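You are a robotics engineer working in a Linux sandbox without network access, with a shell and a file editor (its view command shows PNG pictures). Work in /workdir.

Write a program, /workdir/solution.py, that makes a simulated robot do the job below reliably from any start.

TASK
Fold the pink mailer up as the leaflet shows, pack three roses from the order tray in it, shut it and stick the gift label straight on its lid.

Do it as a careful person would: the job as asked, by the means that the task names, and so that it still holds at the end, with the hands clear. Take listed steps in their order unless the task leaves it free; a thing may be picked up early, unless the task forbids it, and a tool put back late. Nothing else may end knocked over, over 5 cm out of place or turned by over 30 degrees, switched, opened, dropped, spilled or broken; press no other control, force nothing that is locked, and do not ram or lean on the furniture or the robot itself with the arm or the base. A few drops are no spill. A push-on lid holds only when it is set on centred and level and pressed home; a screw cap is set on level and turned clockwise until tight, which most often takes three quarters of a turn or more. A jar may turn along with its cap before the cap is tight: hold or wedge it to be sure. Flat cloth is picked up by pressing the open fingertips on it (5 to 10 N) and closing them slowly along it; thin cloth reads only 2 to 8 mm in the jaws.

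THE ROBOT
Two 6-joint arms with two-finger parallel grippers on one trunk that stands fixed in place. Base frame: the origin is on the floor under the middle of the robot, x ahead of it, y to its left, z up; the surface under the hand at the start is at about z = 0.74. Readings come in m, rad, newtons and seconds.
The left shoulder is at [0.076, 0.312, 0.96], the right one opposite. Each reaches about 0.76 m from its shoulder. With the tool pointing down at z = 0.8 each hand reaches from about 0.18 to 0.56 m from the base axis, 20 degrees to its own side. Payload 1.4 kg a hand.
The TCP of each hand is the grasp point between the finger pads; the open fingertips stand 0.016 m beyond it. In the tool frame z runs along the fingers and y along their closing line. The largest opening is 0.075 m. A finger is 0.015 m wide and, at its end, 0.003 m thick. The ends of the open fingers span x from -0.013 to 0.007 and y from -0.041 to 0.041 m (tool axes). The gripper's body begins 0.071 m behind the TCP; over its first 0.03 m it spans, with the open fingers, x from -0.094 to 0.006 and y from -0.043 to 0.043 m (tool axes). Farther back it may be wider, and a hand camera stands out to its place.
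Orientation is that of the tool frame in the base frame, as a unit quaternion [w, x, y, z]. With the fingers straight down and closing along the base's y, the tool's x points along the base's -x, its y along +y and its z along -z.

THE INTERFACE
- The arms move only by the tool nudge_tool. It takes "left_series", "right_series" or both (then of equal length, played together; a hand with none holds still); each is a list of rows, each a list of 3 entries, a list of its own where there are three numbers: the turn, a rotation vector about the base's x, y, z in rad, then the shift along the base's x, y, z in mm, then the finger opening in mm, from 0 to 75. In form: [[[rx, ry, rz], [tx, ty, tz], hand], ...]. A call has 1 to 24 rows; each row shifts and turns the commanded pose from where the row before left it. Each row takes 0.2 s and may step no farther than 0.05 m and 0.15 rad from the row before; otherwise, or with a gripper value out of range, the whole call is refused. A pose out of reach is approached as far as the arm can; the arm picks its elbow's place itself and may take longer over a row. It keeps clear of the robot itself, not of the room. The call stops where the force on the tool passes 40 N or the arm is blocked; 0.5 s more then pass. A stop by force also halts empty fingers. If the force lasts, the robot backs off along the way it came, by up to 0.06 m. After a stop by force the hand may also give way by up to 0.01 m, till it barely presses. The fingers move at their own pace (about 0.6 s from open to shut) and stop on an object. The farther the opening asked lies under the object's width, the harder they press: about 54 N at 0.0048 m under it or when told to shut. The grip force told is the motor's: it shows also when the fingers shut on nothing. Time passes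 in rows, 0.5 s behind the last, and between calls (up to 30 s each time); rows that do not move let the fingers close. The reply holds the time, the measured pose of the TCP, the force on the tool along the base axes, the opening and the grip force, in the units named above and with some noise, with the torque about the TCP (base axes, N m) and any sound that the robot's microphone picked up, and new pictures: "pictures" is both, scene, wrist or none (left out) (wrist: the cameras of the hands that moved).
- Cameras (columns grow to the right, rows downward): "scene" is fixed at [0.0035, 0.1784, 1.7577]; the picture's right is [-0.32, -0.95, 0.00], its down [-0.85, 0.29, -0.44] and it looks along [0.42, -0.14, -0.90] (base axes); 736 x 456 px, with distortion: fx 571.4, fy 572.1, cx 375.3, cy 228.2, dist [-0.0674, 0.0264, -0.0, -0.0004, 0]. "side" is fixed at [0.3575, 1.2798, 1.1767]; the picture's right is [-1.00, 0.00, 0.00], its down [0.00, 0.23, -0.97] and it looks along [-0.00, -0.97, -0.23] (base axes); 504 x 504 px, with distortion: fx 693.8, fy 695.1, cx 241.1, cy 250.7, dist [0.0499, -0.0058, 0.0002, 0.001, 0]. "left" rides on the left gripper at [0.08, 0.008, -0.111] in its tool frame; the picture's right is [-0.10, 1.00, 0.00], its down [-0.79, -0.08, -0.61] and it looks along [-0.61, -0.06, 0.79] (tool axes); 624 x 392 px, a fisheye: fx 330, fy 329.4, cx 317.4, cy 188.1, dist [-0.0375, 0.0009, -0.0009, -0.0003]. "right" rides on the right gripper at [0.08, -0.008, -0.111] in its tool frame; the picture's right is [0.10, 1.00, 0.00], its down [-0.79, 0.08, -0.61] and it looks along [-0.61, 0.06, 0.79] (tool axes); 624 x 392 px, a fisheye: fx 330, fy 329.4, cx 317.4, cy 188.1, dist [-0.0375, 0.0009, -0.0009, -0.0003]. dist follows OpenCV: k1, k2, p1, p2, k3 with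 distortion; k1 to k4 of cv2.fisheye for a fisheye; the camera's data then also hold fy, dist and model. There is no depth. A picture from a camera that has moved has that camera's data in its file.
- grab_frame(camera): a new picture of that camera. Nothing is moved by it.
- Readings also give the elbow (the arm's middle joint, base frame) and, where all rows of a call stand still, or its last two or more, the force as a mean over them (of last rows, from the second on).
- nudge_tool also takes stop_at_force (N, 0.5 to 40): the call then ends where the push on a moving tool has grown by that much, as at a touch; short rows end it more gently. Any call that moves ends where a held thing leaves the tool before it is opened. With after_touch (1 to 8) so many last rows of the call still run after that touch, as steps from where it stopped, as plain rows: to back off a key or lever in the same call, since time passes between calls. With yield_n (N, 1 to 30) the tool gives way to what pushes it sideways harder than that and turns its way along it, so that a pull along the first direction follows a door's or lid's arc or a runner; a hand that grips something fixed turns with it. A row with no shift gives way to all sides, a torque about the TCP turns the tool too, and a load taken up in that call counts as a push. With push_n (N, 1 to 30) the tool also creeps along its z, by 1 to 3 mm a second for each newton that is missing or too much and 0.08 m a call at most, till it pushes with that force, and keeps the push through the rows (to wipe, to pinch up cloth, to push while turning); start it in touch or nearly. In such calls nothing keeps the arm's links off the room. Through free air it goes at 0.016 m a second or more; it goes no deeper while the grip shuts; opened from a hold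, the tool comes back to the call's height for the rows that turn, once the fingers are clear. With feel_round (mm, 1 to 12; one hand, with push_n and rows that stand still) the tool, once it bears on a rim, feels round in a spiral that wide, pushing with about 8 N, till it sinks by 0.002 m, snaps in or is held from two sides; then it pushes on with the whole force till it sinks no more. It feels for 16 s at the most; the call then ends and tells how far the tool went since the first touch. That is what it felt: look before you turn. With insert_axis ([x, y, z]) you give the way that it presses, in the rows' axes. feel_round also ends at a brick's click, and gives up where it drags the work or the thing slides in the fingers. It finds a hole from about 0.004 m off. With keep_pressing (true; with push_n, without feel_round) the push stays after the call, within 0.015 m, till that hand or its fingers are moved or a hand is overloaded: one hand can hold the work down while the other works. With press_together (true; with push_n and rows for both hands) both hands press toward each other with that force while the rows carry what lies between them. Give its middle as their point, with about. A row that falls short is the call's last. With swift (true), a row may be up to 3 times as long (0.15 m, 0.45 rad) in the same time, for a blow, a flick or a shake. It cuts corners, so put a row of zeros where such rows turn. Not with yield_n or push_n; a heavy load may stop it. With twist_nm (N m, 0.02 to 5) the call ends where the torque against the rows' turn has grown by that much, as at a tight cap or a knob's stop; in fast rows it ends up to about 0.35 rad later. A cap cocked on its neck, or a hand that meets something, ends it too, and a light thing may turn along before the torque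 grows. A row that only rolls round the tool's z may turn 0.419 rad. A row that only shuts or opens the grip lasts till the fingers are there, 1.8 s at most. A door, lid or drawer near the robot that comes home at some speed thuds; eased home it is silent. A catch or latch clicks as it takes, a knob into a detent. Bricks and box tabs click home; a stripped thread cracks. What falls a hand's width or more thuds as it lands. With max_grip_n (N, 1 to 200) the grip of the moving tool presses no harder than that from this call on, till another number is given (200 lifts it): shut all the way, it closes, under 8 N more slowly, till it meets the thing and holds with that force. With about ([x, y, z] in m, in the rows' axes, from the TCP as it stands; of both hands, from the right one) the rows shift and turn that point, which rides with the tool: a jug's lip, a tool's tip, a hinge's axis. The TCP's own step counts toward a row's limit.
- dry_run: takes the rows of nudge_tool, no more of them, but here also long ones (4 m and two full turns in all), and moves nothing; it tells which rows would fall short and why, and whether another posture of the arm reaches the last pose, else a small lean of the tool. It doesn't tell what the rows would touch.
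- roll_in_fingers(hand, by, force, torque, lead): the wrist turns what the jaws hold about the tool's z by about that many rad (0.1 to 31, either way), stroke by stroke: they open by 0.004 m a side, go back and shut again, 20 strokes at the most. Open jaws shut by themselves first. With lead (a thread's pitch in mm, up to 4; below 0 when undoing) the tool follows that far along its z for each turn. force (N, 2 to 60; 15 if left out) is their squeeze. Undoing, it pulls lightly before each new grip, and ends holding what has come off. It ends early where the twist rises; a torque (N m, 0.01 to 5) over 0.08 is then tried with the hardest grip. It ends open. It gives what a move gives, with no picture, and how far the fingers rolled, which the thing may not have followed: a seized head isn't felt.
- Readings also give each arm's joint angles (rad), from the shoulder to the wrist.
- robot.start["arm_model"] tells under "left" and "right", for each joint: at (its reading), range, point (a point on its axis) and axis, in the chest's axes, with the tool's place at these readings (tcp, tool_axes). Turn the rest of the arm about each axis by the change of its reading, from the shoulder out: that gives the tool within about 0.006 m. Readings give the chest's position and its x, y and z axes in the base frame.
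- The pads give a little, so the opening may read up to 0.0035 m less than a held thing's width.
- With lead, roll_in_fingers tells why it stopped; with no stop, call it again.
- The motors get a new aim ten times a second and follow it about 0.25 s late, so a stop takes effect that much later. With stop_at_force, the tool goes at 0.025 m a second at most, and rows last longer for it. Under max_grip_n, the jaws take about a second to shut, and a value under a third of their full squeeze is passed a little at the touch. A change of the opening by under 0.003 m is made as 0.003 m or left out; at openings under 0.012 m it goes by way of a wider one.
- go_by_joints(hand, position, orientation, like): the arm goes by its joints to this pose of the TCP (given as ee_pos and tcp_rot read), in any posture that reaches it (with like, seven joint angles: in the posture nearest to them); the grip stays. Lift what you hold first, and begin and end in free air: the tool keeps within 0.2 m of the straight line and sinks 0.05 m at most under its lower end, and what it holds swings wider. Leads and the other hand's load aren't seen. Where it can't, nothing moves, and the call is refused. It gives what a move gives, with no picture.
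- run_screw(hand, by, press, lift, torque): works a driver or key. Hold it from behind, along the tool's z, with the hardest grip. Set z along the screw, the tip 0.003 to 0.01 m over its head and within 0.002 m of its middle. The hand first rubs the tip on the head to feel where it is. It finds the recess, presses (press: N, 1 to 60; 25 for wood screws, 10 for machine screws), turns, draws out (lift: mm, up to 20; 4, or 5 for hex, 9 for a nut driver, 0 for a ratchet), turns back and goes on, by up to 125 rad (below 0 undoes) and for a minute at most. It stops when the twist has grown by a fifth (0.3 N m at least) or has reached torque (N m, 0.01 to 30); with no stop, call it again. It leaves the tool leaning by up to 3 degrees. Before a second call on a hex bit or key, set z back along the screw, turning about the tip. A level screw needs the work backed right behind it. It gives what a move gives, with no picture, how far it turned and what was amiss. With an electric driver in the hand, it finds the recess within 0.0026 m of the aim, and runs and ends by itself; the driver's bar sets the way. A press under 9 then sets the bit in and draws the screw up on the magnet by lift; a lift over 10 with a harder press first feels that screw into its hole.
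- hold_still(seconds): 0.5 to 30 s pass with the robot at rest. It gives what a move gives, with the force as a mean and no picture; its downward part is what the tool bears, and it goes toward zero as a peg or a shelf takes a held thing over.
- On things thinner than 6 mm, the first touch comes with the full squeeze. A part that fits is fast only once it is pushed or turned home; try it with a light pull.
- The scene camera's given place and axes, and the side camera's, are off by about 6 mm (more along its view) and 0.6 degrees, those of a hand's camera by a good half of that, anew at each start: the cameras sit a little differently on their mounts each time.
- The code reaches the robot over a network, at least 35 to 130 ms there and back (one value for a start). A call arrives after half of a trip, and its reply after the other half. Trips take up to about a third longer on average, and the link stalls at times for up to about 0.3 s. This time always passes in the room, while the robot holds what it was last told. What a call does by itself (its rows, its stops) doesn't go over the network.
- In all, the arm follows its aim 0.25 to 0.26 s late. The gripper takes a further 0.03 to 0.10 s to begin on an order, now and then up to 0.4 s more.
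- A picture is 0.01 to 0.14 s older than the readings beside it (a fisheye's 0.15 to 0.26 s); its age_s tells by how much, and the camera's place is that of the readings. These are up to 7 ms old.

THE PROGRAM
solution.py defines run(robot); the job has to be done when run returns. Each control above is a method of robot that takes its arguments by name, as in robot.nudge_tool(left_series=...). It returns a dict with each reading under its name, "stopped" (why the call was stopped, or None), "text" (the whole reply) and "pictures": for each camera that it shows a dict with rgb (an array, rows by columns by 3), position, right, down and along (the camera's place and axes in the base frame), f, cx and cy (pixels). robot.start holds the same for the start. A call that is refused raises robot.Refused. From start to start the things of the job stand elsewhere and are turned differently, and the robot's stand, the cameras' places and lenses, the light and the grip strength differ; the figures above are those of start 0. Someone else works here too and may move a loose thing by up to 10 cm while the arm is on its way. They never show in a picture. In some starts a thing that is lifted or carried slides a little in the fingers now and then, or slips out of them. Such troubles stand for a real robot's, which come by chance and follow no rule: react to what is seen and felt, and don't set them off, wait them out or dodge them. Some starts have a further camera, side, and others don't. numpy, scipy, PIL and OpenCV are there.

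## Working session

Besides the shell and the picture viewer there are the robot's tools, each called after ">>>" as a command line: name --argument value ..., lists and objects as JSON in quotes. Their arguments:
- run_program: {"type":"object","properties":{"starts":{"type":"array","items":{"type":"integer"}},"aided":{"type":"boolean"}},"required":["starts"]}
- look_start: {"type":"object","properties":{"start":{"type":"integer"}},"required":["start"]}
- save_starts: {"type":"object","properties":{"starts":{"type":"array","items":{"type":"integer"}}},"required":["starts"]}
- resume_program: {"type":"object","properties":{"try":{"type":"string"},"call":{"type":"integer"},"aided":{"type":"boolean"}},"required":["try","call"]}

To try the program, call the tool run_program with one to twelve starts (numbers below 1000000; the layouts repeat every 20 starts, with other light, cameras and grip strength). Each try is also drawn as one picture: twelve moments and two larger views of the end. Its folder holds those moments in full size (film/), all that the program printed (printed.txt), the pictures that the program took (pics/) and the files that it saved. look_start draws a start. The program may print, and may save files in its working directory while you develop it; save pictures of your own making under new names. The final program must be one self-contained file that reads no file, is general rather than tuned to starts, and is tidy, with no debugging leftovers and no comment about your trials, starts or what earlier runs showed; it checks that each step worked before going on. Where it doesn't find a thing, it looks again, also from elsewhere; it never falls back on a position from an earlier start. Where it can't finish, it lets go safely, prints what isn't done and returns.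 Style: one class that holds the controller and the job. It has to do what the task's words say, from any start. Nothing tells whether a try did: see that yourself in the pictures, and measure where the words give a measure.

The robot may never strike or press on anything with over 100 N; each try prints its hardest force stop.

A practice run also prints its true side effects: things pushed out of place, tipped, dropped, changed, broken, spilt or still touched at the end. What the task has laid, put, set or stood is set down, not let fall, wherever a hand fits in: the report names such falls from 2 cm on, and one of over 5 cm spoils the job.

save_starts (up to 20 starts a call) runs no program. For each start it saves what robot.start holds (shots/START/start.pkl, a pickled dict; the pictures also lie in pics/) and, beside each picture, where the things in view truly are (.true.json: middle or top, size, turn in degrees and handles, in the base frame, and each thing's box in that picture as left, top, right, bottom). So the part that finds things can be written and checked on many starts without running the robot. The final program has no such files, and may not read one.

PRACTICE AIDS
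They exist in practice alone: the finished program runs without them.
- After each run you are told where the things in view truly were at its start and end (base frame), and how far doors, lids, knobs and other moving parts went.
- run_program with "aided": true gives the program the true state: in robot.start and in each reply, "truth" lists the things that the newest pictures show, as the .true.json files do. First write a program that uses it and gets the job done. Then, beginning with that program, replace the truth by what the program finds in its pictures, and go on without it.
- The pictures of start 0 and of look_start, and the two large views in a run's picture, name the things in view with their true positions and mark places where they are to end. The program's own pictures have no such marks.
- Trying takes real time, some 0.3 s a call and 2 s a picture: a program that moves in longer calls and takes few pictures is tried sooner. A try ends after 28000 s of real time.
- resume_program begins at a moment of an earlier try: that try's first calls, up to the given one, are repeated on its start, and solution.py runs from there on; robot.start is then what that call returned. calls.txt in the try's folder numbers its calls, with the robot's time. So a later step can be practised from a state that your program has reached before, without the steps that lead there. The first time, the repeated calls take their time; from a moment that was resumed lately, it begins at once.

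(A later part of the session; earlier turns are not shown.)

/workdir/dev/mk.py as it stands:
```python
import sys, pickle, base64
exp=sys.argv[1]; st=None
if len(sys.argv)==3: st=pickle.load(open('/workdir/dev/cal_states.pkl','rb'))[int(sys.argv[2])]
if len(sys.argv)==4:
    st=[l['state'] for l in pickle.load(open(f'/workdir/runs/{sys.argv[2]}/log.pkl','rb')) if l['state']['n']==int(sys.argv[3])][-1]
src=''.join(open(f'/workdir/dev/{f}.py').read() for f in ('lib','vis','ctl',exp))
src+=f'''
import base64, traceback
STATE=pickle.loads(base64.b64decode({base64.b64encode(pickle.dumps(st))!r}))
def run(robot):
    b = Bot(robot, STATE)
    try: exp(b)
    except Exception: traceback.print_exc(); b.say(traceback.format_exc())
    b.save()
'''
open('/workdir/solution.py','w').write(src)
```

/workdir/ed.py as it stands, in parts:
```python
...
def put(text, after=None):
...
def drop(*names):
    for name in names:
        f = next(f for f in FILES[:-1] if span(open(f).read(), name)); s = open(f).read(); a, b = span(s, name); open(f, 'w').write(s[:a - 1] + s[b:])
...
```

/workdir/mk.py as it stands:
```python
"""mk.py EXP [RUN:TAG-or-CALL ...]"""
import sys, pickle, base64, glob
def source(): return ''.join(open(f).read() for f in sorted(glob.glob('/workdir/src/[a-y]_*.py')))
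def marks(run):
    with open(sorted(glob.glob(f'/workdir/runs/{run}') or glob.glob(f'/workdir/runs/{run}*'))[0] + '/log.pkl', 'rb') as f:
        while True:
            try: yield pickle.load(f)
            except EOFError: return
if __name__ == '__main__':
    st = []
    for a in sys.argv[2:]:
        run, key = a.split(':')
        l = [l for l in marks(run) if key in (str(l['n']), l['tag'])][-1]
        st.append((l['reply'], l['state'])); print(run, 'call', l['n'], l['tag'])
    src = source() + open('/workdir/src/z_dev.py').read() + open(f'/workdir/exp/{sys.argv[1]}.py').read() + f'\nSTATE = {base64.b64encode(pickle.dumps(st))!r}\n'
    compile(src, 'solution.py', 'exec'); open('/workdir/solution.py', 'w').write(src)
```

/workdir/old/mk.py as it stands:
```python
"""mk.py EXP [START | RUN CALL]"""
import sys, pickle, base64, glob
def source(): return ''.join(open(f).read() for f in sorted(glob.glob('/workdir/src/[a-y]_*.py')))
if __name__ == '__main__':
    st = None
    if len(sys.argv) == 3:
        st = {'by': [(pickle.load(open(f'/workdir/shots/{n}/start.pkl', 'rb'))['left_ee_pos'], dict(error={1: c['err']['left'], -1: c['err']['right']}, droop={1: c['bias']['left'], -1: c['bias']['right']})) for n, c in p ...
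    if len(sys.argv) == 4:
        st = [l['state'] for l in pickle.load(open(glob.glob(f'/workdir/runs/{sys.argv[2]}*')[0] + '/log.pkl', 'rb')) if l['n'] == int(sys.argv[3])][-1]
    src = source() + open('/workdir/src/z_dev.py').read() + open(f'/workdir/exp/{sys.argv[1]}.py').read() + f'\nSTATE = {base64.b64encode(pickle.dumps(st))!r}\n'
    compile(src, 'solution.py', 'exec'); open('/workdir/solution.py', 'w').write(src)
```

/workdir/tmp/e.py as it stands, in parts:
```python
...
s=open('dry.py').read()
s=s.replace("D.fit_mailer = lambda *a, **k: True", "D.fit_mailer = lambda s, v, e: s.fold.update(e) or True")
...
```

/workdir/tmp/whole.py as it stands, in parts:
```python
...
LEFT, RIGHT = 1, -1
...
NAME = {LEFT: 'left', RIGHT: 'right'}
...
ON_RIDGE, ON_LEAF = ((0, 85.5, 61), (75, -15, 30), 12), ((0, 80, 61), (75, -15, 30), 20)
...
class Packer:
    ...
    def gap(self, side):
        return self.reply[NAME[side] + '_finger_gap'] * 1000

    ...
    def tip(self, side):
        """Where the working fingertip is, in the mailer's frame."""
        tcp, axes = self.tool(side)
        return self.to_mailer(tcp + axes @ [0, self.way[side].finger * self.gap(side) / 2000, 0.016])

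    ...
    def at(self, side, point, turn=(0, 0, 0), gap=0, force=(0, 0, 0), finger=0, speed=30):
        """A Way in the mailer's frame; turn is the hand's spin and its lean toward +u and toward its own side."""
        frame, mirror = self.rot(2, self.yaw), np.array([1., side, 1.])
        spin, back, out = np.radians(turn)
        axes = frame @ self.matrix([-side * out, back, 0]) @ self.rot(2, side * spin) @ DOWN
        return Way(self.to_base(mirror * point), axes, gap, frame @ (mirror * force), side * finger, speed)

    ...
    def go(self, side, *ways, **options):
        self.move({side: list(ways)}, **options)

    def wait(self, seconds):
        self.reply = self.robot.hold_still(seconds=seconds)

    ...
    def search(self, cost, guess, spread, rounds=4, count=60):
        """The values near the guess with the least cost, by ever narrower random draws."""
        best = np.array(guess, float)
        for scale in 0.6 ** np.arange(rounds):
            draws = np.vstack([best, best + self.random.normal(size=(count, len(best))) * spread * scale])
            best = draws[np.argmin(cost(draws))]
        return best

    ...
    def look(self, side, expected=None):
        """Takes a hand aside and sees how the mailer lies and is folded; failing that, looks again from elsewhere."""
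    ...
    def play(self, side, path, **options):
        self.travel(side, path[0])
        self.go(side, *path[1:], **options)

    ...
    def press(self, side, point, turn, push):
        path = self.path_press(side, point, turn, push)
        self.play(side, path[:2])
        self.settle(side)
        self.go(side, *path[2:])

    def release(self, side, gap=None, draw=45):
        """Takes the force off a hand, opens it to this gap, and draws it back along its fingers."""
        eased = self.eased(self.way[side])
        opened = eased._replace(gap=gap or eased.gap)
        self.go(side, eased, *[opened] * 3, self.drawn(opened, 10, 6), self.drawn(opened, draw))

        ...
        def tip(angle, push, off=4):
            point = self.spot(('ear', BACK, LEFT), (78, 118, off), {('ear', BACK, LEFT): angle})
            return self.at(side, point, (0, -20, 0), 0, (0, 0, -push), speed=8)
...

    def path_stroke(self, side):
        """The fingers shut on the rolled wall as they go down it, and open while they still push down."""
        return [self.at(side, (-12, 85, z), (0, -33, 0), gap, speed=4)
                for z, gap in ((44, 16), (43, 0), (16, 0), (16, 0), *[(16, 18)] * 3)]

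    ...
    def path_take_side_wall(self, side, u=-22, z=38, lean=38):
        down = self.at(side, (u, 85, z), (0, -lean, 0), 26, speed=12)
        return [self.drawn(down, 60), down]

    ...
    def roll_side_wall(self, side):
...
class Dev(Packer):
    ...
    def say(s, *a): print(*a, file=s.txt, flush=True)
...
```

```bash
cd /workdir && cat > tmp/lk.py <<'EOF'
import sys, glob, re
for d in sorted(x for p in sys.argv[1:] for x in glob.glob(f'/workdir/runs/{p}*')):
    st = {}; out = []
    for l in open(d + '/log.txt'):
        w = l.split()
        if len(w) < 3: continue
        if 'LOOK' not in l: st.update(re.findall(r'(\w+)=(-?\d+)\b', l))
        if 'click' in l: out.append('CLICK')
        if 'limit at' in l: out.append('STOP' + re.search(r'\((\w)', l)[1] + re.search(r'at (\d+) N', l)[1])
        if w[1] == 'tip_up' and (not out or out[-1][0] != '\n'): out.append(f"\n   bw{st.get('bw')}")
        if w[1] == 'lock_side_wall': s = w[2]; out.append(f"{st.get(s+'ow') + ':' if int(st.get(s+'ow')) < 88 else ''}{st.get(s+'wt')}/{st.get(s+'iw')}" + (f"z{w[3].split(',')[-1][:-1]}" if 'g=1' in l else ''))
        if w[1:3] == ['LOOK', 'lock_side_wall']: out.append('|')
        if w[1] == 'press' and out and 'lid' not in l and int(st.get('tk', 0)) < 30: out.append(f"press{st.get(w[2]+'wt')}")
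    print(d.split('/')[-1], *out)
EOF
python3 tmp/lk.py 081
```

```text
081_start21 
   bw88 73/108 78/101z11 CLICK 80/99z11 80/99 | 
   bw88 79/101 CLICK STOPr58 80/100z16 80/100 | STOPr46
081_start23 
   bw83 70/110 73/98z14 74/98z16 73/99z19 74/98z20 60:49/65 | 69/111 72/98z15 74/98z17 73/98z19 74/98z19 52:49/66 | 69/111 72/98z19 73/98z19 74/98z19 74/98z18 57:49/66 | 68/112 71/99z16 73/98z19 72/98z19 73/98z20 73:49/66 |
081_start24 
   bw88 STOPr40 70/110 76/95z17 STOPr40 75/96z17 75/96z15 74/96z16 53:52/65 | 70/110 72/106z15 76/103z13 78/101z13 CLICK 80/99z13 80/99 | 
   bw88 70/110 76/103z11 CLICK STOPr40 80/99z17 80/99 |
081_start26 
   bw89 71/109 70/109z14 75/95z17 75/96z19 74/97z18 53:53/65 | 69/111 75/95z18 75/97z18 75/96z16 75/104z13 75/104 | CLICK press80 
   bw88 69/111 76/103z15 CLICK 81/99z16 81/98 |
081_start28 
   bw88 70/111 79/100z14 CLICK 81/99z14 81/98 | 
   bw88 69/111 75/95z16 76/93z16 77/94z18 77/93z17 55:56/61 | 72/108 76/103z13 CLICK 80/100z14 80/100 |
081_start30 
   bw90 69/111 75/96z17 75/96z18 75/96z19 STOPr40 76/103z12 76/103 | CLICK press80 
   bw88 73/100z36 54/56 | 71/110 75/104z14 CLICK 80/100z18 80/100 |
081_start31
081_start34 
   bw89 69/111 75/96z17 75/96z18 75/96z18 75/96z18 52:52/65 | 70/110 74/96z15 74/96z19 STOPr40 75/96z16 74/96z16 52:52/66 | 70/110 74/96z16 75/96z16 74/96z17 75/96z17 52:52/66 | 70/110 74/96z14 75/97z17 75/96z18 74/97z18 52:52/66 |
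081_start36 
   bw88 69/111 78/101z11 CLICK 80/99z11 80/99 | 
   bw88 69/111 75/96z18 75/95z20 74/105z16 CLICK 80/99z17 80/99 |
081_start37 
   bw87 69/111 76/95z18 75/97z18 75/96z19 74/97z18 52:53/64 | 70/110 73/106z13 77/102z10 78/101z11 80/100z11 80/100 | CLICK press80 
   bw88 70/109 70/109z13 74/105z10 77/102z11 78/101z11 78/101 | CLICK press80
081_start38 
   bw88 69/111 75/95z19 75/96z19 74/97z20 75/96z20 52:53/64 | 70/110 75/96z18 74/105z13 76/103z12 78/101z12 78/101 | CLICK press80
081_start39 
   bw89 71/110 70/109z12 75/96z16 74/97z14 CLICK 80/100z12 80/100 | 
   bw88 78/102 80/99z13 CLICK 81/98z11 81/98 |
```

```bash
cd /workdir && cat > exp/k1.py <<'EOF'
class Exp(Dev):
    def exp(s):
        s.watch = 1; side = LEFT
        s.roll_side_wall(side)
        W = lambda z, gap, f=0: s.at(side, (-12, 85, z), (0, -33, 0), gap, (0, 0, -f), speed=4)
        for z, N, F in ((40, 9, (8, 14, 20)), (40, 13, (14, 20, 26)), (40, 18, (20, 26, 32))):
            s.say('---', z, N)
            s.go(side, W(z, 16), W(z, 0), hold=5, max_grip_n=N); s.say('grip', s.reply['left_grip_force'])
            for f in F:
                s.go(side, W(z, 0, f), hold=2)
            z = s.tip(side)[2]
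            s.go(side, W(z, 0, 5)); s.go(side, W(z, 18, 5), hold=3)
EOF
python3 mk.py k1 081_start23:229
```

```text
081_start23 call 229 fold_ear
```

>>> resume_program --try "081_start23" --call 229 --aided true

```text
start 23: the program ran to its end; ended at 502 s after 26 calls; force stops 0; side effects: gift mailer front is still touched; gift mailer left inner is still touched; picture: runs/082_start23/film.png
truly, at the start (base frame, m): pink mailer middle [0.298, -0.082, 0.741], turned -71.0 degrees; rose middle [0.484, 0.173, 0.769], turned 171.0 degrees; pink mailer inside top [0.302, -0.081, 0.743], turned -71.0 degrees; rose middle [0.489, 0.249, 0.769], turned 101.0 degrees; rose middle [0.42, 0.28, 0.769], turned 31.0 degrees; gift label middle [0.41, -0.498, 0.815], turned -81.0 degrees; pink mailer right outer wall middle [0.335, -0.193, 0.741], turned to 0.0 degrees (shut 90.0, open 0.0); pink mailer back wall middle [0.377, -0.056, 0.741], turned to -0.0 degrees (shut 90.0, open 0.0); pink mailer front wall middle [0.22, -0.108, 0.741], turned to -0.0 degrees (shut 90.0, open 0.0); pink mailer right back ear middle [0.41, -0.159, 0.741], turned to 0.0 degrees (shut 90.0, open 0.0); pink mailer right wall top middle [0.346, -0.223, 0.741], turned to -0.0 degrees (shut 90.0, open 0.0); pink mailer right front ear middle [0.256, -0.211, 0.741], turned to -0.0 degrees (shut 90.0, open 0.0); pink mailer right inner wall middle [0.355, -0.253, 0.741], turned to -0.0 degrees (shut 90.0, open 0.0); pink mailer left outer wall middle [0.261, 0.029, 0.741], turned to 0.0 degrees (shut 90.0, open 0.0); pink mailer lid middle [0.453, -0.03, 0.741], turned to -0.0 degrees (shut 90.0, open 0.0); pink mailer left back ear middle [0.341, 0.046, 0.741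], turned to 0.0 degrees (shut 90.0, open 0.0)
truly, at the end (base frame, m): pink mailer middle [0.358, -0.097, 0.742], turned -98.0 degrees; rose middle [0.484, 0.173, 0.769], turned 171.0 degrees; pink mailer inside top [0.362, -0.098, 0.743], turned -98.0 degrees; rose middle [0.489, 0.249, 0.769], turned 101.0 degrees; rose middle [0.42, 0.28, 0.769], turned 31.0 degrees; gift label middle [0.41, -0.498, 0.815], turned -81.0 degrees; pink mailer left front ear middle [0.337, -0.008, 0.77], turned to 89.5 degrees (shut 90.0, open 0.0); pink mailer left outer wall middle [0.37, -0.009, 0.77], turned to 89.6 degrees (shut 90.0, open 0.0); pink mailer left inner wall middle [0.369, -0.016, 0.772], turned to 99.6 degrees (shut 90.0, open 0.0); pink mailer left wall top middle [0.369, -0.013, 0.799], turned to 79.9 degrees (shut 90.0, open 0.0); pink mailer right front ear middle [0.289, -0.197, 0.769], turned to 1.4 degrees (shut 90.0, open 0.0); pink mailer front wall middle [0.302, -0.09, 0.77], turned to 85.7 degrees (shut 90.0, open 0.0); pink mailer left back ear middle [0.4, -0.017, 0.77], turned to 89.5 degrees (shut 90.0, open 0.0); pink mailer right outer wall middle [0.343, -0.213, 0.742], turned to 0.8 degrees (shut 90.0, open 0.0); pink mailer right wall top middle [0.339, -0.245, 0.742], turned to 1.3 degrees (shut 90.0, open 0.0); pink mailer left lid wing middle [0.429, -0.008, 0.852], turned to 0.0 degrees (shut 90.0, open 0.0)
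truly, parts that move: pink mailer right outer wall turns from 90 (shut) to 0 (open) degrees: 0 at the start, -0.1 to 4.7 on the way, 0.8 at the end; pink mailer back wall turns from 90 (shut) to 0 (open) degrees: -0 at the start, -0 to 161.6 on the way, 82.9 at the end; pink mailer front wall turns from 90 (shut) to 0 (open) degrees: -0 at the start, -0 to 87 on the way, 85.7 at the end; pink mailer right back ear turns from 90 (shut) to 0 (open) degrees: 0 at the start, -75.6 to 0.1 on the way, -19 at the end; pink mailer right wall top turns from 90 (shut) to 0 (open) degrees: -0 at the start, -0 to 3.3 on the way, 1.3 at the end; pink mailer right front ear turns from 90 (shut) to 0 (open) degrees: -0 at the start, -0 to 4 on the way, 1.4 at the end; pink mailer right inner wall turns from 90 (shut) to 0 (open) degrees: -0 at the start, -0 to -0 on the way, -0 at the end; pink mailer left outer wall turns from 90 (shut) to 0 (open) degrees: 0 at the start, -0.5 to 90.3 on the way, 89.6 at the end
```

```bash
cd /workdir && cut -c1-150 runs/082*/log.txt | tail -32
```

```text
   edge [3,-4,36]
232 roll_side_wall l [-5,201,9] d=[4,5,1] F=[-2,5,2] g=0.0 box=[2,-2,-1] liw=0 lwt=0 rfe=2
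233 roll_side_wall l [-3,194,23] d=[6,0,1] F=[0,1,-4] g=0.0 box=[2,-4,-1] fw=87 lift=0 liw=7 low=13 lwt=8 row=1 rwt=1 tilt=0
233 roll_side_wall r [-55,-54,24] d=[1,-2,0] F=[-1,-8,14] g=2.1 
   !! 236 ['stopped in row 8 (left hand): the held thing left the tool; the commanded pose is now the measured one']
237 roll_side_wall l [-18,77,27] d=[-6,-1,-3] F=[-2,2,-2] g=14.1 box=[0,1,-1] bw=85 fw=86 l=-1 lbe=89 lfe=89 liw=101 low=89 lwt=72
--- 40 9
238 exp l [-17,88,34] d=[-5,3,-6] F=[1,-1,-1] g=8.7 bw=87 l=-4 lbe=90 lfe=90 liw=110 low=90 lwt=70
grip 34.8
239 exp l [-17,87,33] d=[-5,2,-7] F=[0,0,0] g=8.7 
240 exp l [-19,85,33] d=[-7,0,-7] F=[-5,2,14] g=8.7 
241 exp l [-21,86,32] d=[-9,1,-8] F=[-3,1,19] g=8.7 
242 exp l [-17,87,32] d=[-5,2,-1] F=[2,-2,8] g=8.7 
243 exp l [-18,88,29] d=[-6,3,-3] F=[1,-2,2] g=17.7 lbe=89 lfe=89 liw=103 low=89 lwt=71
--- 40 13
244 exp l [-17,88,33] d=[-5,3,-7] F=[0,0,0] g=8.7 box=[0,0,-1] bw=85 l=-1 lbe=90 lfe=90 liw=111 low=90 lwt=70
grip 35.4
245 exp l [-20,86,32] d=[-8,1,-8] F=[-3,0,11] g=8.7 l=-2 lwt=69
246 exp l [-20,86,33] d=[-8,1,-7] F=[-4,-1,18] g=8.7 
247 exp l [-22,86,31] d=[-10,1,-9] F=[2,-4,24] g=8.7 liw=110 lwt=70
248 exp l [-17,86,31] d=[-5,1,0] F=[3,-2,7] g=8.7 box=[0,1,-1] l=-1 rfe=1
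249 exp l [-21,85,28] d=[-9,0,-4] F=[1,-2,1] g=17.7 box=[0,0,-1] l=-2 lbe=89 lfe=89 liw=102 low=89
--- 40 18
250 exp l [-19,86,33] d=[-7,1,-7] F=[0,-1,-1] g=8.7 l=-1 lbe=90 lfe=90 liw=111 low=90 lwt=69
grip 26.9
251 exp l [-22,85,33] d=[-10,0,-7] F=[-3,1,19] g=8.7 bw=82 l=4 liw=110 lwt=70
252 exp l [-24,86,31] d=[-12,1,-9] F=[2,-4,24] g=8.7 liw=109 lwt=71
   !! 253 ['heard: click, click']
253 exp l [-26,88,24] d=[-14,3,-16] F=[-2,-1,29] g=9.0 bw=85 l=0 lbe=89 lfe=89 liw=100 lwt=80
254 exp l [-18,86,28] d=[-6,1,4] F=[1,0,9] g=9.0 box=[-1,0,-1] bw=89 l=-3 lbe=90 lfe=90
255 exp l [-21,90,24] d=[-9,5,0] F=[1,-1,4] g=18.0 l=-2
end t 501.9 cpu 2
```

```bash
cd /workdir && cat > exp/k1.py <<'EOF'
class Exp(Dev):
    def exp(s):
        side = LEFT
        s.roll_side_wall(side); say = s.say; s.say = lambda *a: 0
        W = lambda z, gap, f=0: s.at(side, (-12, 85, z), (0, -33, 0), gap, (0, 0, -f), speed=4)
        G = lambda: f"{s.reply['left_grip_force']:.0f}@{s.gap(side):.1f}"
        for g0, N, g1 in ((16, 5, 0), (16, 7, 0), (16, 9, 0), (16, 9, 0), (16, 20, 0), (16, 20, 0), (26, 7, 0), (26, 9, 0), (26, 14, 0), (26, 20, 0), (16, 200, 9), (16, 200, 8), (16, 200, 7), (16, 200, 6), (16, 200, 8), (16, 200, 7), (16, 12, 5)):
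            s.go(side, W(38, g0), hold=3); o = []
            s.go(side, W(38, g1), hold=2, max_grip_n=N); o.append(G())
            for k in range(2): s.go(side, W(38, g1), hold=2); o.append(G())
            s.wait(1); o.append(G()); say(g0, N, g1, *o)
EOF
python3 mk.py k1 081_start23:229
```

```text
081_start23 call 229 fold_ear
```

>>> resume_program --try "081_start23" --call 229

```text
start 23: the program ran to its end; ended at 594 s after 93 calls; force stops 1, the hardest at 40 N; side effects: gift mailer front is still touched; gift mailer left side is still touched; gift mailer left inner is still touched; picture: runs/083_start23/film.png
truly, at the start (base frame, m): pink mailer middle [0.298, -0.082, 0.741], turned -71.0 degrees; rose middle [0.484, 0.173, 0.769], turned 171.0 degrees; pink mailer inside top [0.302, -0.081, 0.743], turned -71.0 degrees; rose middle [0.489, 0.249, 0.769], turned 101.0 degrees; rose middle [0.42, 0.28, 0.769], turned 31.0 degrees; gift label middle [0.41, -0.498, 0.815], turned -81.0 degrees; pink mailer right outer wall middle [0.335, -0.193, 0.741], turned to 0.0 degrees (shut 90.0, open 0.0); pink mailer back wall middle [0.377, -0.056, 0.741], turned to -0.0 degrees (shut 90.0, open 0.0); pink mailer front wall middle [0.22, -0.108, 0.741], turned to -0.0 degrees (shut 90.0, open 0.0); pink mailer right back ear middle [0.41, -0.159, 0.741], turned to 0.0 degrees (shut 90.0, open 0.0); pink mailer right wall top middle [0.346, -0.223, 0.741], turned to -0.0 degrees (shut 90.0, open 0.0); pink mailer right front ear middle [0.256, -0.211, 0.741], turned to -0.0 degrees (shut 90.0, open 0.0); pink mailer right inner wall middle [0.355, -0.253, 0.741], turned to -0.0 degrees (shut 90.0, open 0.0); pink mailer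 left outer wall middle [0.261, 0.029, 0.741], turned to 0.0 degrees (shut 90.0, open 0.0); pink mailer lid middle [0.453, -0.03, 0.741], turned to -0.0 degrees (shut 90.0, open 0.0); pink mailer left back ear middle [0.341, 0.046, 0.741], turned to 0.0 degrees (shut 90.0, open 0.0)
truly, at the end (base frame, m): pink mailer middle [0.358, -0.098, 0.741], turned -98.0 degrees; rose middle [0.484, 0.173, 0.769], turned 171.0 degrees; pink mailer inside top [0.362, -0.098, 0.743], turned -98.0 degrees; rose middle [0.489, 0.249, 0.769], turned 101.0 degrees; rose middle [0.42, 0.28, 0.769], turned 31.0 degrees; gift label middle [0.41, -0.498, 0.815], turned -81.0 degrees; pink mailer left wall top middle [0.369, -0.014, 0.8], turned to 68.7 degrees (shut 90.0, open 0.0); pink mailer left front ear middle [0.337, -0.009, 0.77], turned to 89.8 degrees (shut 90.0, open 0.0); pink mailer left inner wall middle [0.369, -0.016, 0.773], turned to 111.3 degrees (shut 90.0, open 0.0); pink mailer left outer wall middle [0.37, -0.01, 0.77], turned to 90.2 degrees (shut 90.0, open 0.0); pink mailer right front ear middle [0.289, -0.198, 0.769], turned to 1.4 degrees (shut 90.0, open 0.0); pink mailer left back ear middle [0.403, -0.018, 0.771], turned to 89.8 degrees (shut 90.0, open 0.0); pink mailer front wall middle [0.303, -0.09, 0.77], turned to 85.6 degrees (shut 90.0, open 0.0); pink mailer right outer wall middle [0.343, -0.214, 0.742], turned to 0.8 degrees (shut 90.0, open 0.0); pink mailer left lid wing middle [0.437, -0.009, 0.851], turned to 0.0 degrees (shut 90.0, open 0.0); pink mailer right wall top middle [0.339, -0.245, 0.742], turned to 1.2 degrees (shut 90.0, open 0.0)
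truly, parts that move: pink mailer right outer wall turns from 90 (shut) to 0 (open) degrees: 0 at the start, 0 to 2.9 on the way, 0.8 at the end; pink mailer back wall turns from 90 (shut) to 0 (open) degrees: -0 at the start, -0 to 82.9 on the way, 82.9 at the end; pink mailer front wall turns from 90 (shut) to 0 (open) degrees: -0 at the start, -0 to 87 on the way, 85.6 at the end; pink mailer right back ear turns from 90 (shut) to 0 (open) degrees: 0 at the start, -19 to 0 on the way, -19 at the end; pink mailer right wall top turns from 90 (shut) to 0 (open) degrees: -0 at the start, -0 to 3.5 on the way, 1.2 at the end; pink mailer right front ear turns from 90 (shut) to 0 (open) degrees: -0 at the start, -0 to 1.6 on the way, 1.4 at the end; pink mailer right inner wall turns from 90 (shut) to 0 (open) degrees: -0 at the start, -0 to -0 on the way, -0 at the end; pink mailer left outer wall turns from 90 (shut) to 0 (open) degrees: 0 at the start, -0.3 to 90.4 on the way, 90.2 at the end
```

```bash
cd /workdir && cut -c1-150 runs/083*/log.txt | tail -17
```

```text
16 5 0 9@9.0 9@9.0 10@9.0 10@9.0
16 7 0 11@9.0 12@9.0 12@9.0 12@9.0
16 9 0 50@8.4 13@9.0 14@9.0 13@9.0
16 9 0 11@9.0 11@9.0 12@9.0 11@9.0
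16 20 0 16@9.0 16@9.0 16@9.0 16@9.0
16 20 0 17@9.0 17@9.0 16@9.0 17@9.0
26 7 0 9@9.0 10@9.0 10@9.0 9@9.0
26 9 0 30@8.7 31@8.7 30@8.7 30@8.7
26 14 0 34@8.7 35@8.7 34@8.7 34@8.7
26 20 0 33@8.7 34@8.7 34@8.7 33@8.7
16 200 9 60@8.4 60@8.4 59@8.4 60@8.4
16 200 8 7@9.0 8@9.0 8@9.0 7@9.0
16 200 7 39@8.7 39@8.7 38@8.7 39@8.7
16 200 6 41@8.7 41@8.7 41@8.7 41@8.7
16 200 8 20@8.7 19@8.7 20@8.7 20@8.7
16 200 7 17@9.0 18@9.0 17@9.0 18@9.0
16 12 5 9@9.0 10@9.0 10@9.0 9@9.0
```

```bash
cd /workdir && cat > exp/k1.py <<'EOF'
class Exp(Dev):
    def exp(s):
        side = LEFT; s.watch = 1
        s.roll_side_wall(side)
        W = lambda z, gap, f=0: s.at(side, (-12, 85, z), (0, -33, 0), gap, (0.1 * f, 0, -f), speed=4)
        for N in (7, 14, 20, 22, 24):
            for k in range(4):
                s.go(side, W(40, 16), W(40, 16), W(40, 0), hold=6, max_grip_n=N); G = s.reply['left_grip_force']; s.say('grip', N, G)
                if G < 27: break
            for f in range(12, 34, 4):
                s.go(side, W(38, 0, f))
                if s.tip(side)[2] < 22: break
            z = s.tip(side)[2]
            s.go(side, W(z, 0, 5)); s.go(side, W(z, 18, 5), hold=3)
            if s.clicks: break
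EOF
python3 mk.py k1 081_start23:229
```

```text
081_start23 call 229 fold_ear
```

>>> resume_program --try "081_start23" --call 229 --aided true

```text
start 23: the program ran to its end; ended at 480 s after 16 calls; force stops 0; side effects: gift mailer front is still touched; gift mailer left inner is still touched; picture: runs/084_start23/film.png
truly, at the start (base frame, m): pink mailer middle [0.298, -0.082, 0.741], turned -71.0 degrees; rose middle [0.484, 0.173, 0.769], turned 171.0 degrees; pink mailer inside top [0.302, -0.081, 0.743], turned -71.0 degrees; rose middle [0.489, 0.249, 0.769], turned 101.0 degrees; rose middle [0.42, 0.28, 0.769], turned 31.0 degrees; gift label middle [0.41, -0.498, 0.815], turned -81.0 degrees; pink mailer right outer wall middle [0.335, -0.193, 0.741], turned to 0.0 degrees (shut 90.0, open 0.0); pink mailer back wall middle [0.377, -0.056, 0.741], turned to -0.0 degrees (shut 90.0, open 0.0); pink mailer front wall middle [0.22, -0.108, 0.741], turned to -0.0 degrees (shut 90.0, open 0.0); pink mailer right back ear middle [0.41, -0.159, 0.741], turned to 0.0 degrees (shut 90.0, open 0.0); pink mailer right wall top middle [0.346, -0.223, 0.741], turned to -0.0 degrees (shut 90.0, open 0.0); pink mailer right front ear middle [0.256, -0.211, 0.741], turned to -0.0 degrees (shut 90.0, open 0.0); pink mailer right inner wall middle [0.355, -0.253, 0.741], turned to -0.0 degrees (shut 90.0, open 0.0); pink mailer left outer wall middle [0.261, 0.029, 0.741], turned to 0.0 degrees (shut 90.0, open 0.0); pink mailer lid middle [0.453, -0.03, 0.741], turned to -0.0 degrees (shut 90.0, open 0.0); pink mailer left back ear middle [0.341, 0.046, 0.741], turned to 0.0 degrees (shut 90.0, open 0.0)
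truly, at the end (base frame, m): pink mailer middle [0.359, -0.096, 0.742], turned -98.0 degrees; rose middle [0.484, 0.173, 0.769], turned 171.0 degrees; pink mailer inside top [0.363, -0.096, 0.743], turned -98.0 degrees; rose middle [0.489, 0.249, 0.769], turned 101.0 degrees; rose middle [0.42, 0.28, 0.769], turned 31.0 degrees; gift label middle [0.41, -0.498, 0.815], turned -81.0 degrees; pink mailer left front ear middle [0.339, -0.007, 0.77], turned to 89.5 degrees (shut 90.0, open 0.0); pink mailer left outer wall middle [0.371, -0.008, 0.77], turned to 89.6 degrees (shut 90.0, open 0.0); pink mailer left inner wall middle [0.37, -0.015, 0.772], turned to 100.0 degrees (shut 90.0, open 0.0); pink mailer left wall top middle [0.371, -0.011, 0.799], turned to 79.7 degrees (shut 90.0, open 0.0); pink mailer right front ear middle [0.29, -0.196, 0.769], turned to 1.4 degrees (shut 90.0, open 0.0); pink mailer left back ear middle [0.402, -0.016, 0.769], turned to 89.5 degrees (shut 90.0, open 0.0); pink mailer front wall middle [0.304, -0.088, 0.77], turned to 87.2 degrees (shut 90.0, open 0.0); pink mailer right outer wall middle [0.343, -0.212, 0.742], turned to 0.9 degrees (shut 90.0, open 0.0); pink mailer right wall top middle [0.339, -0.243, 0.743], turned to 1.3 degrees (shut 90.0, open 0.0); pink mailer left lid wing middle [0.43, -0.007, 0.852], turned to 0.0 degrees (shut 90.0, open 0.0)
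truly, parts that move: pink mailer right outer wall turns from 90 (shut) to 0 (open) degrees: 0 at the start, 0 to 2.9 on the way, 0.9 at the end; pink mailer back wall turns from 90 (shut) to 0 (open) degrees: -0 at the start, -0 to 82.9 on the way, 82.9 at the end; pink mailer front wall turns from 90 (shut) to 0 (open) degrees: -0 at the start, -0 to 87.2 on the way, 87.2 at the end; pink mailer right back ear turns from 90 (shut) to 0 (open) degrees: 0 at the start, -19 to 0 on the way, -19 at the end; pink mailer right wall top turns from 90 (shut) to 0 (open) degrees: -0 at the start, -0 to 3.5 on the way, 1.3 at the end; pink mailer right front ear turns from 90 (shut) to 0 (open) degrees: -0 at the start, -0 to 1.6 on the way, 1.4 at the end; pink mailer right inner wall turns from 90 (shut) to 0 (open) degrees: -0 at the start, -0 to -0 on the way, -0 at the end; pink mailer left outer wall turns from 90 (shut) to 0 (open) degrees: 0 at the start, -0.3 to 90.2 on the way, 89.6 at the end
```

```bash
cd /workdir && cut -c1-120 runs/084*/log.txt | tail -n +8 | head -40
```

```text
grip 7 19.5
238 exp l [-14,85,38] d=[-2,0,0] F=[-3,-1,16] g=9.0 
239 exp l [-15,85,36] d=[-3,0,-2] F=[-6,2,17] g=9.0 liw=108 lwt=72
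240 exp l [-16,85,35] d=[-4,0,-3] F=[-5,0,20] g=9.3 liw=104 lwt=76
   !! 241 ['heard: click, click']
241 exp l [-16,85,34] d=[-4,0,-4] F=[-6,0,24] g=9.3 bw=87 liw=100 lwt=80
242 exp l [-19,88,28] d=[-7,3,-10] F=[-5,-1,26] g=9.3 bw=89
243 exp l [-20,89,23] d=[-8,4,-15] F=[-4,-1,27] g=9.6 
244 exp l [-12,87,26] d=[0,2,2] F=[1,-2,6] g=9.0 
245 exp l [-17,91,22] d=[-5,6,-2] F=[1,-2,0] g=18.3 rfe=1
end t 479.6 cpu 1
```

```bash
cd /workdir && cat > tmp/e.py <<'EOF'
from ed import *
put('''
    def on_rolled_wall(self, side, height, gap=0, push=0):
        return self.at(side, (-12, 85, height), (0, -33, 0), gap, (0.2 * push, 0, -push), speed=4)
''', 'path_stroke')
drop('path_stroke')
put('''
    def stroke(self, side, squeeze):
        """The fingers shut lightly on the side wall and drag its inner leaf down till they slip; tells if it is rolled."""
        self.go(side, *(self.on_rolled_wall(side, 40, gap) for gap in (16, 16, 0)), hold=6, max_grip_n=squeeze)
        rolled = 7 < self.gap(side) < 12 or squeeze < 8
        for push in range(14, 33, 3):
            if rolled and self.reply[NAME[side] + '_grip_force'] < 30 and self.clicks < 2 and self.tip(side)[2] > 24:
                self.go(side, self.on_rolled_wall(side, 38, 0, push))
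        self.go(side, *(self.on_rolled_wall(side, self.tip(side)[2], gap, 5) for gap in (0, 0, 18)), hold=3)
        return rolled

    def lock_side_wall(self, side, _):
        """Rolls the side wall over the ears, and strokes and presses its inner leaf down till its tabs click home."""
        if self.fold['outer', side] < 80:
            self.roll_side_wall(side)
        else:
            self.play(side, self.path_take_side_wall(side, -12, 30, 33))
        for squeeze in (16, 7, 18, 7, 20, 7, 22, 7):
            if self.clicks >= 2 or not self.stroke(side, squeeze):
                break
        self.release(side, 28, 60)
        self.go(side, self.at(side, (-55, 90, 135), (0, -33, 0), 28), max_grip_n=200)
        self.look(side, {('outer', side): 90, ('top', side): 78, ('inner', side): 101})
        if self.clicks < 2 and self.fold['outer', side] > 80:
            self.press(side, *ON_LEAF)
            self.release(side, draw=30)
''', 'roll_side_wall')
EOF
PYTHONPATH=. python3 tmp/e.py; grep "LOOK raise_front" runs/081*/log.txt | cut -c5-120; ./py tmp/ev.py -v 081s31_231 081s38_337 2>&1 | cut -c1-200
```

```text
/081_start21/log.txt:209 LOOK raise_front_wall  => ok 0.01/0 fw=86 bw=82 lbe=-19 rbe=-15 tilt=1 [1,-1,-1]
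/081_start23/log.txt:198 LOOK raise_front_wall  => ok 0.01/0 fw=86 bw=83 lbe=-20 rbe=-14 tilt=0 [0,0,0]
/081_start24/log.txt:198 LOOK raise_front_wall  => ok 0.01/0 fw=86 bw=79 lbe=-18 rbe=-10 tilt=-0 [-1,-1,0]
/081_start26/log.txt:220 LOOK raise_front_wall  => ok 0.01/0 fw=87 bw=81 lbe=-20 rbe=-15 tilt=-0 [-2,2,0]
/081_start28/log.txt:215 LOOK raise_front_wall  => ok 0.01/0 fw=84 bw=83 lbe=-19 rbe=-11 tilt=1 [-2,0,-1]
/081_start30/log.txt:202 LOOK raise_front_wall  => ok 0.01/0 fw=87 bw=82 lbe=-17 rbe=-13 tilt=-0 [-2,0,0]
/081_start31/log.txt:200 LOOK raise_front_wall  => ok 0.01/0 fw=106 bw=80 lbe=-17 rbe=-13 tilt=-1 [-2,0,0]
/081_start34/log.txt:218 LOOK raise_front_wall  => ok 0.01/0 fw=84 bw=81 lbe=-18 rbe=-14 tilt=0 [-1,0,0]
/081_start36/log.txt:215 LOOK raise_front_wall  => ok 0.01/0 fw=87 bw=82 lbe=-14 rbe=-15 tilt=-0 [0,1,0]
/081_start37/log.txt:183 LOOK raise_front_wall  => ok 0.01/0 fw=86 bw=81 lbe=-17 rbe=-14 tilt=0 [-1,-1,-1]
/081_start38/log.txt:208 LOOK raise_front_wall  => ok 0.01/0 fw=87 bw=82 lbe=-15 rbe=-15 tilt=0 [-1,1,0]
/081_start39/log.txt:200 LOOK raise_front_wall  => ok 0.01/0 fw=86 bw=81 lbe=-19 rbe=-11 tilt=1 [0,-1,0]
081s31_231_fold_ear 1 0.01/0 fw=87+15 lfe*=96-99 rbe=-18+8 tk?=1+3 u=0+3 [ 0.4 -0.1  0.4 -1.1 -3.4  1.2 -0.5  0.1  0.5  0.9 -0.1  1.2  0.1  0.   0.1 -0.2 -1.2  0.7]
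081s38_337_fold_ear 1 0.04/0 tilt?=4-4 l=0-5 tk?=1+5 u=0+5 [ 0.9 -0.5  0.6  0.6 -5.9 -2.8 -1.   0.4 -0.3  0.2  1.  -1.9  0.1  0.1 -0.1  1.5 -1.8  0.7]
```

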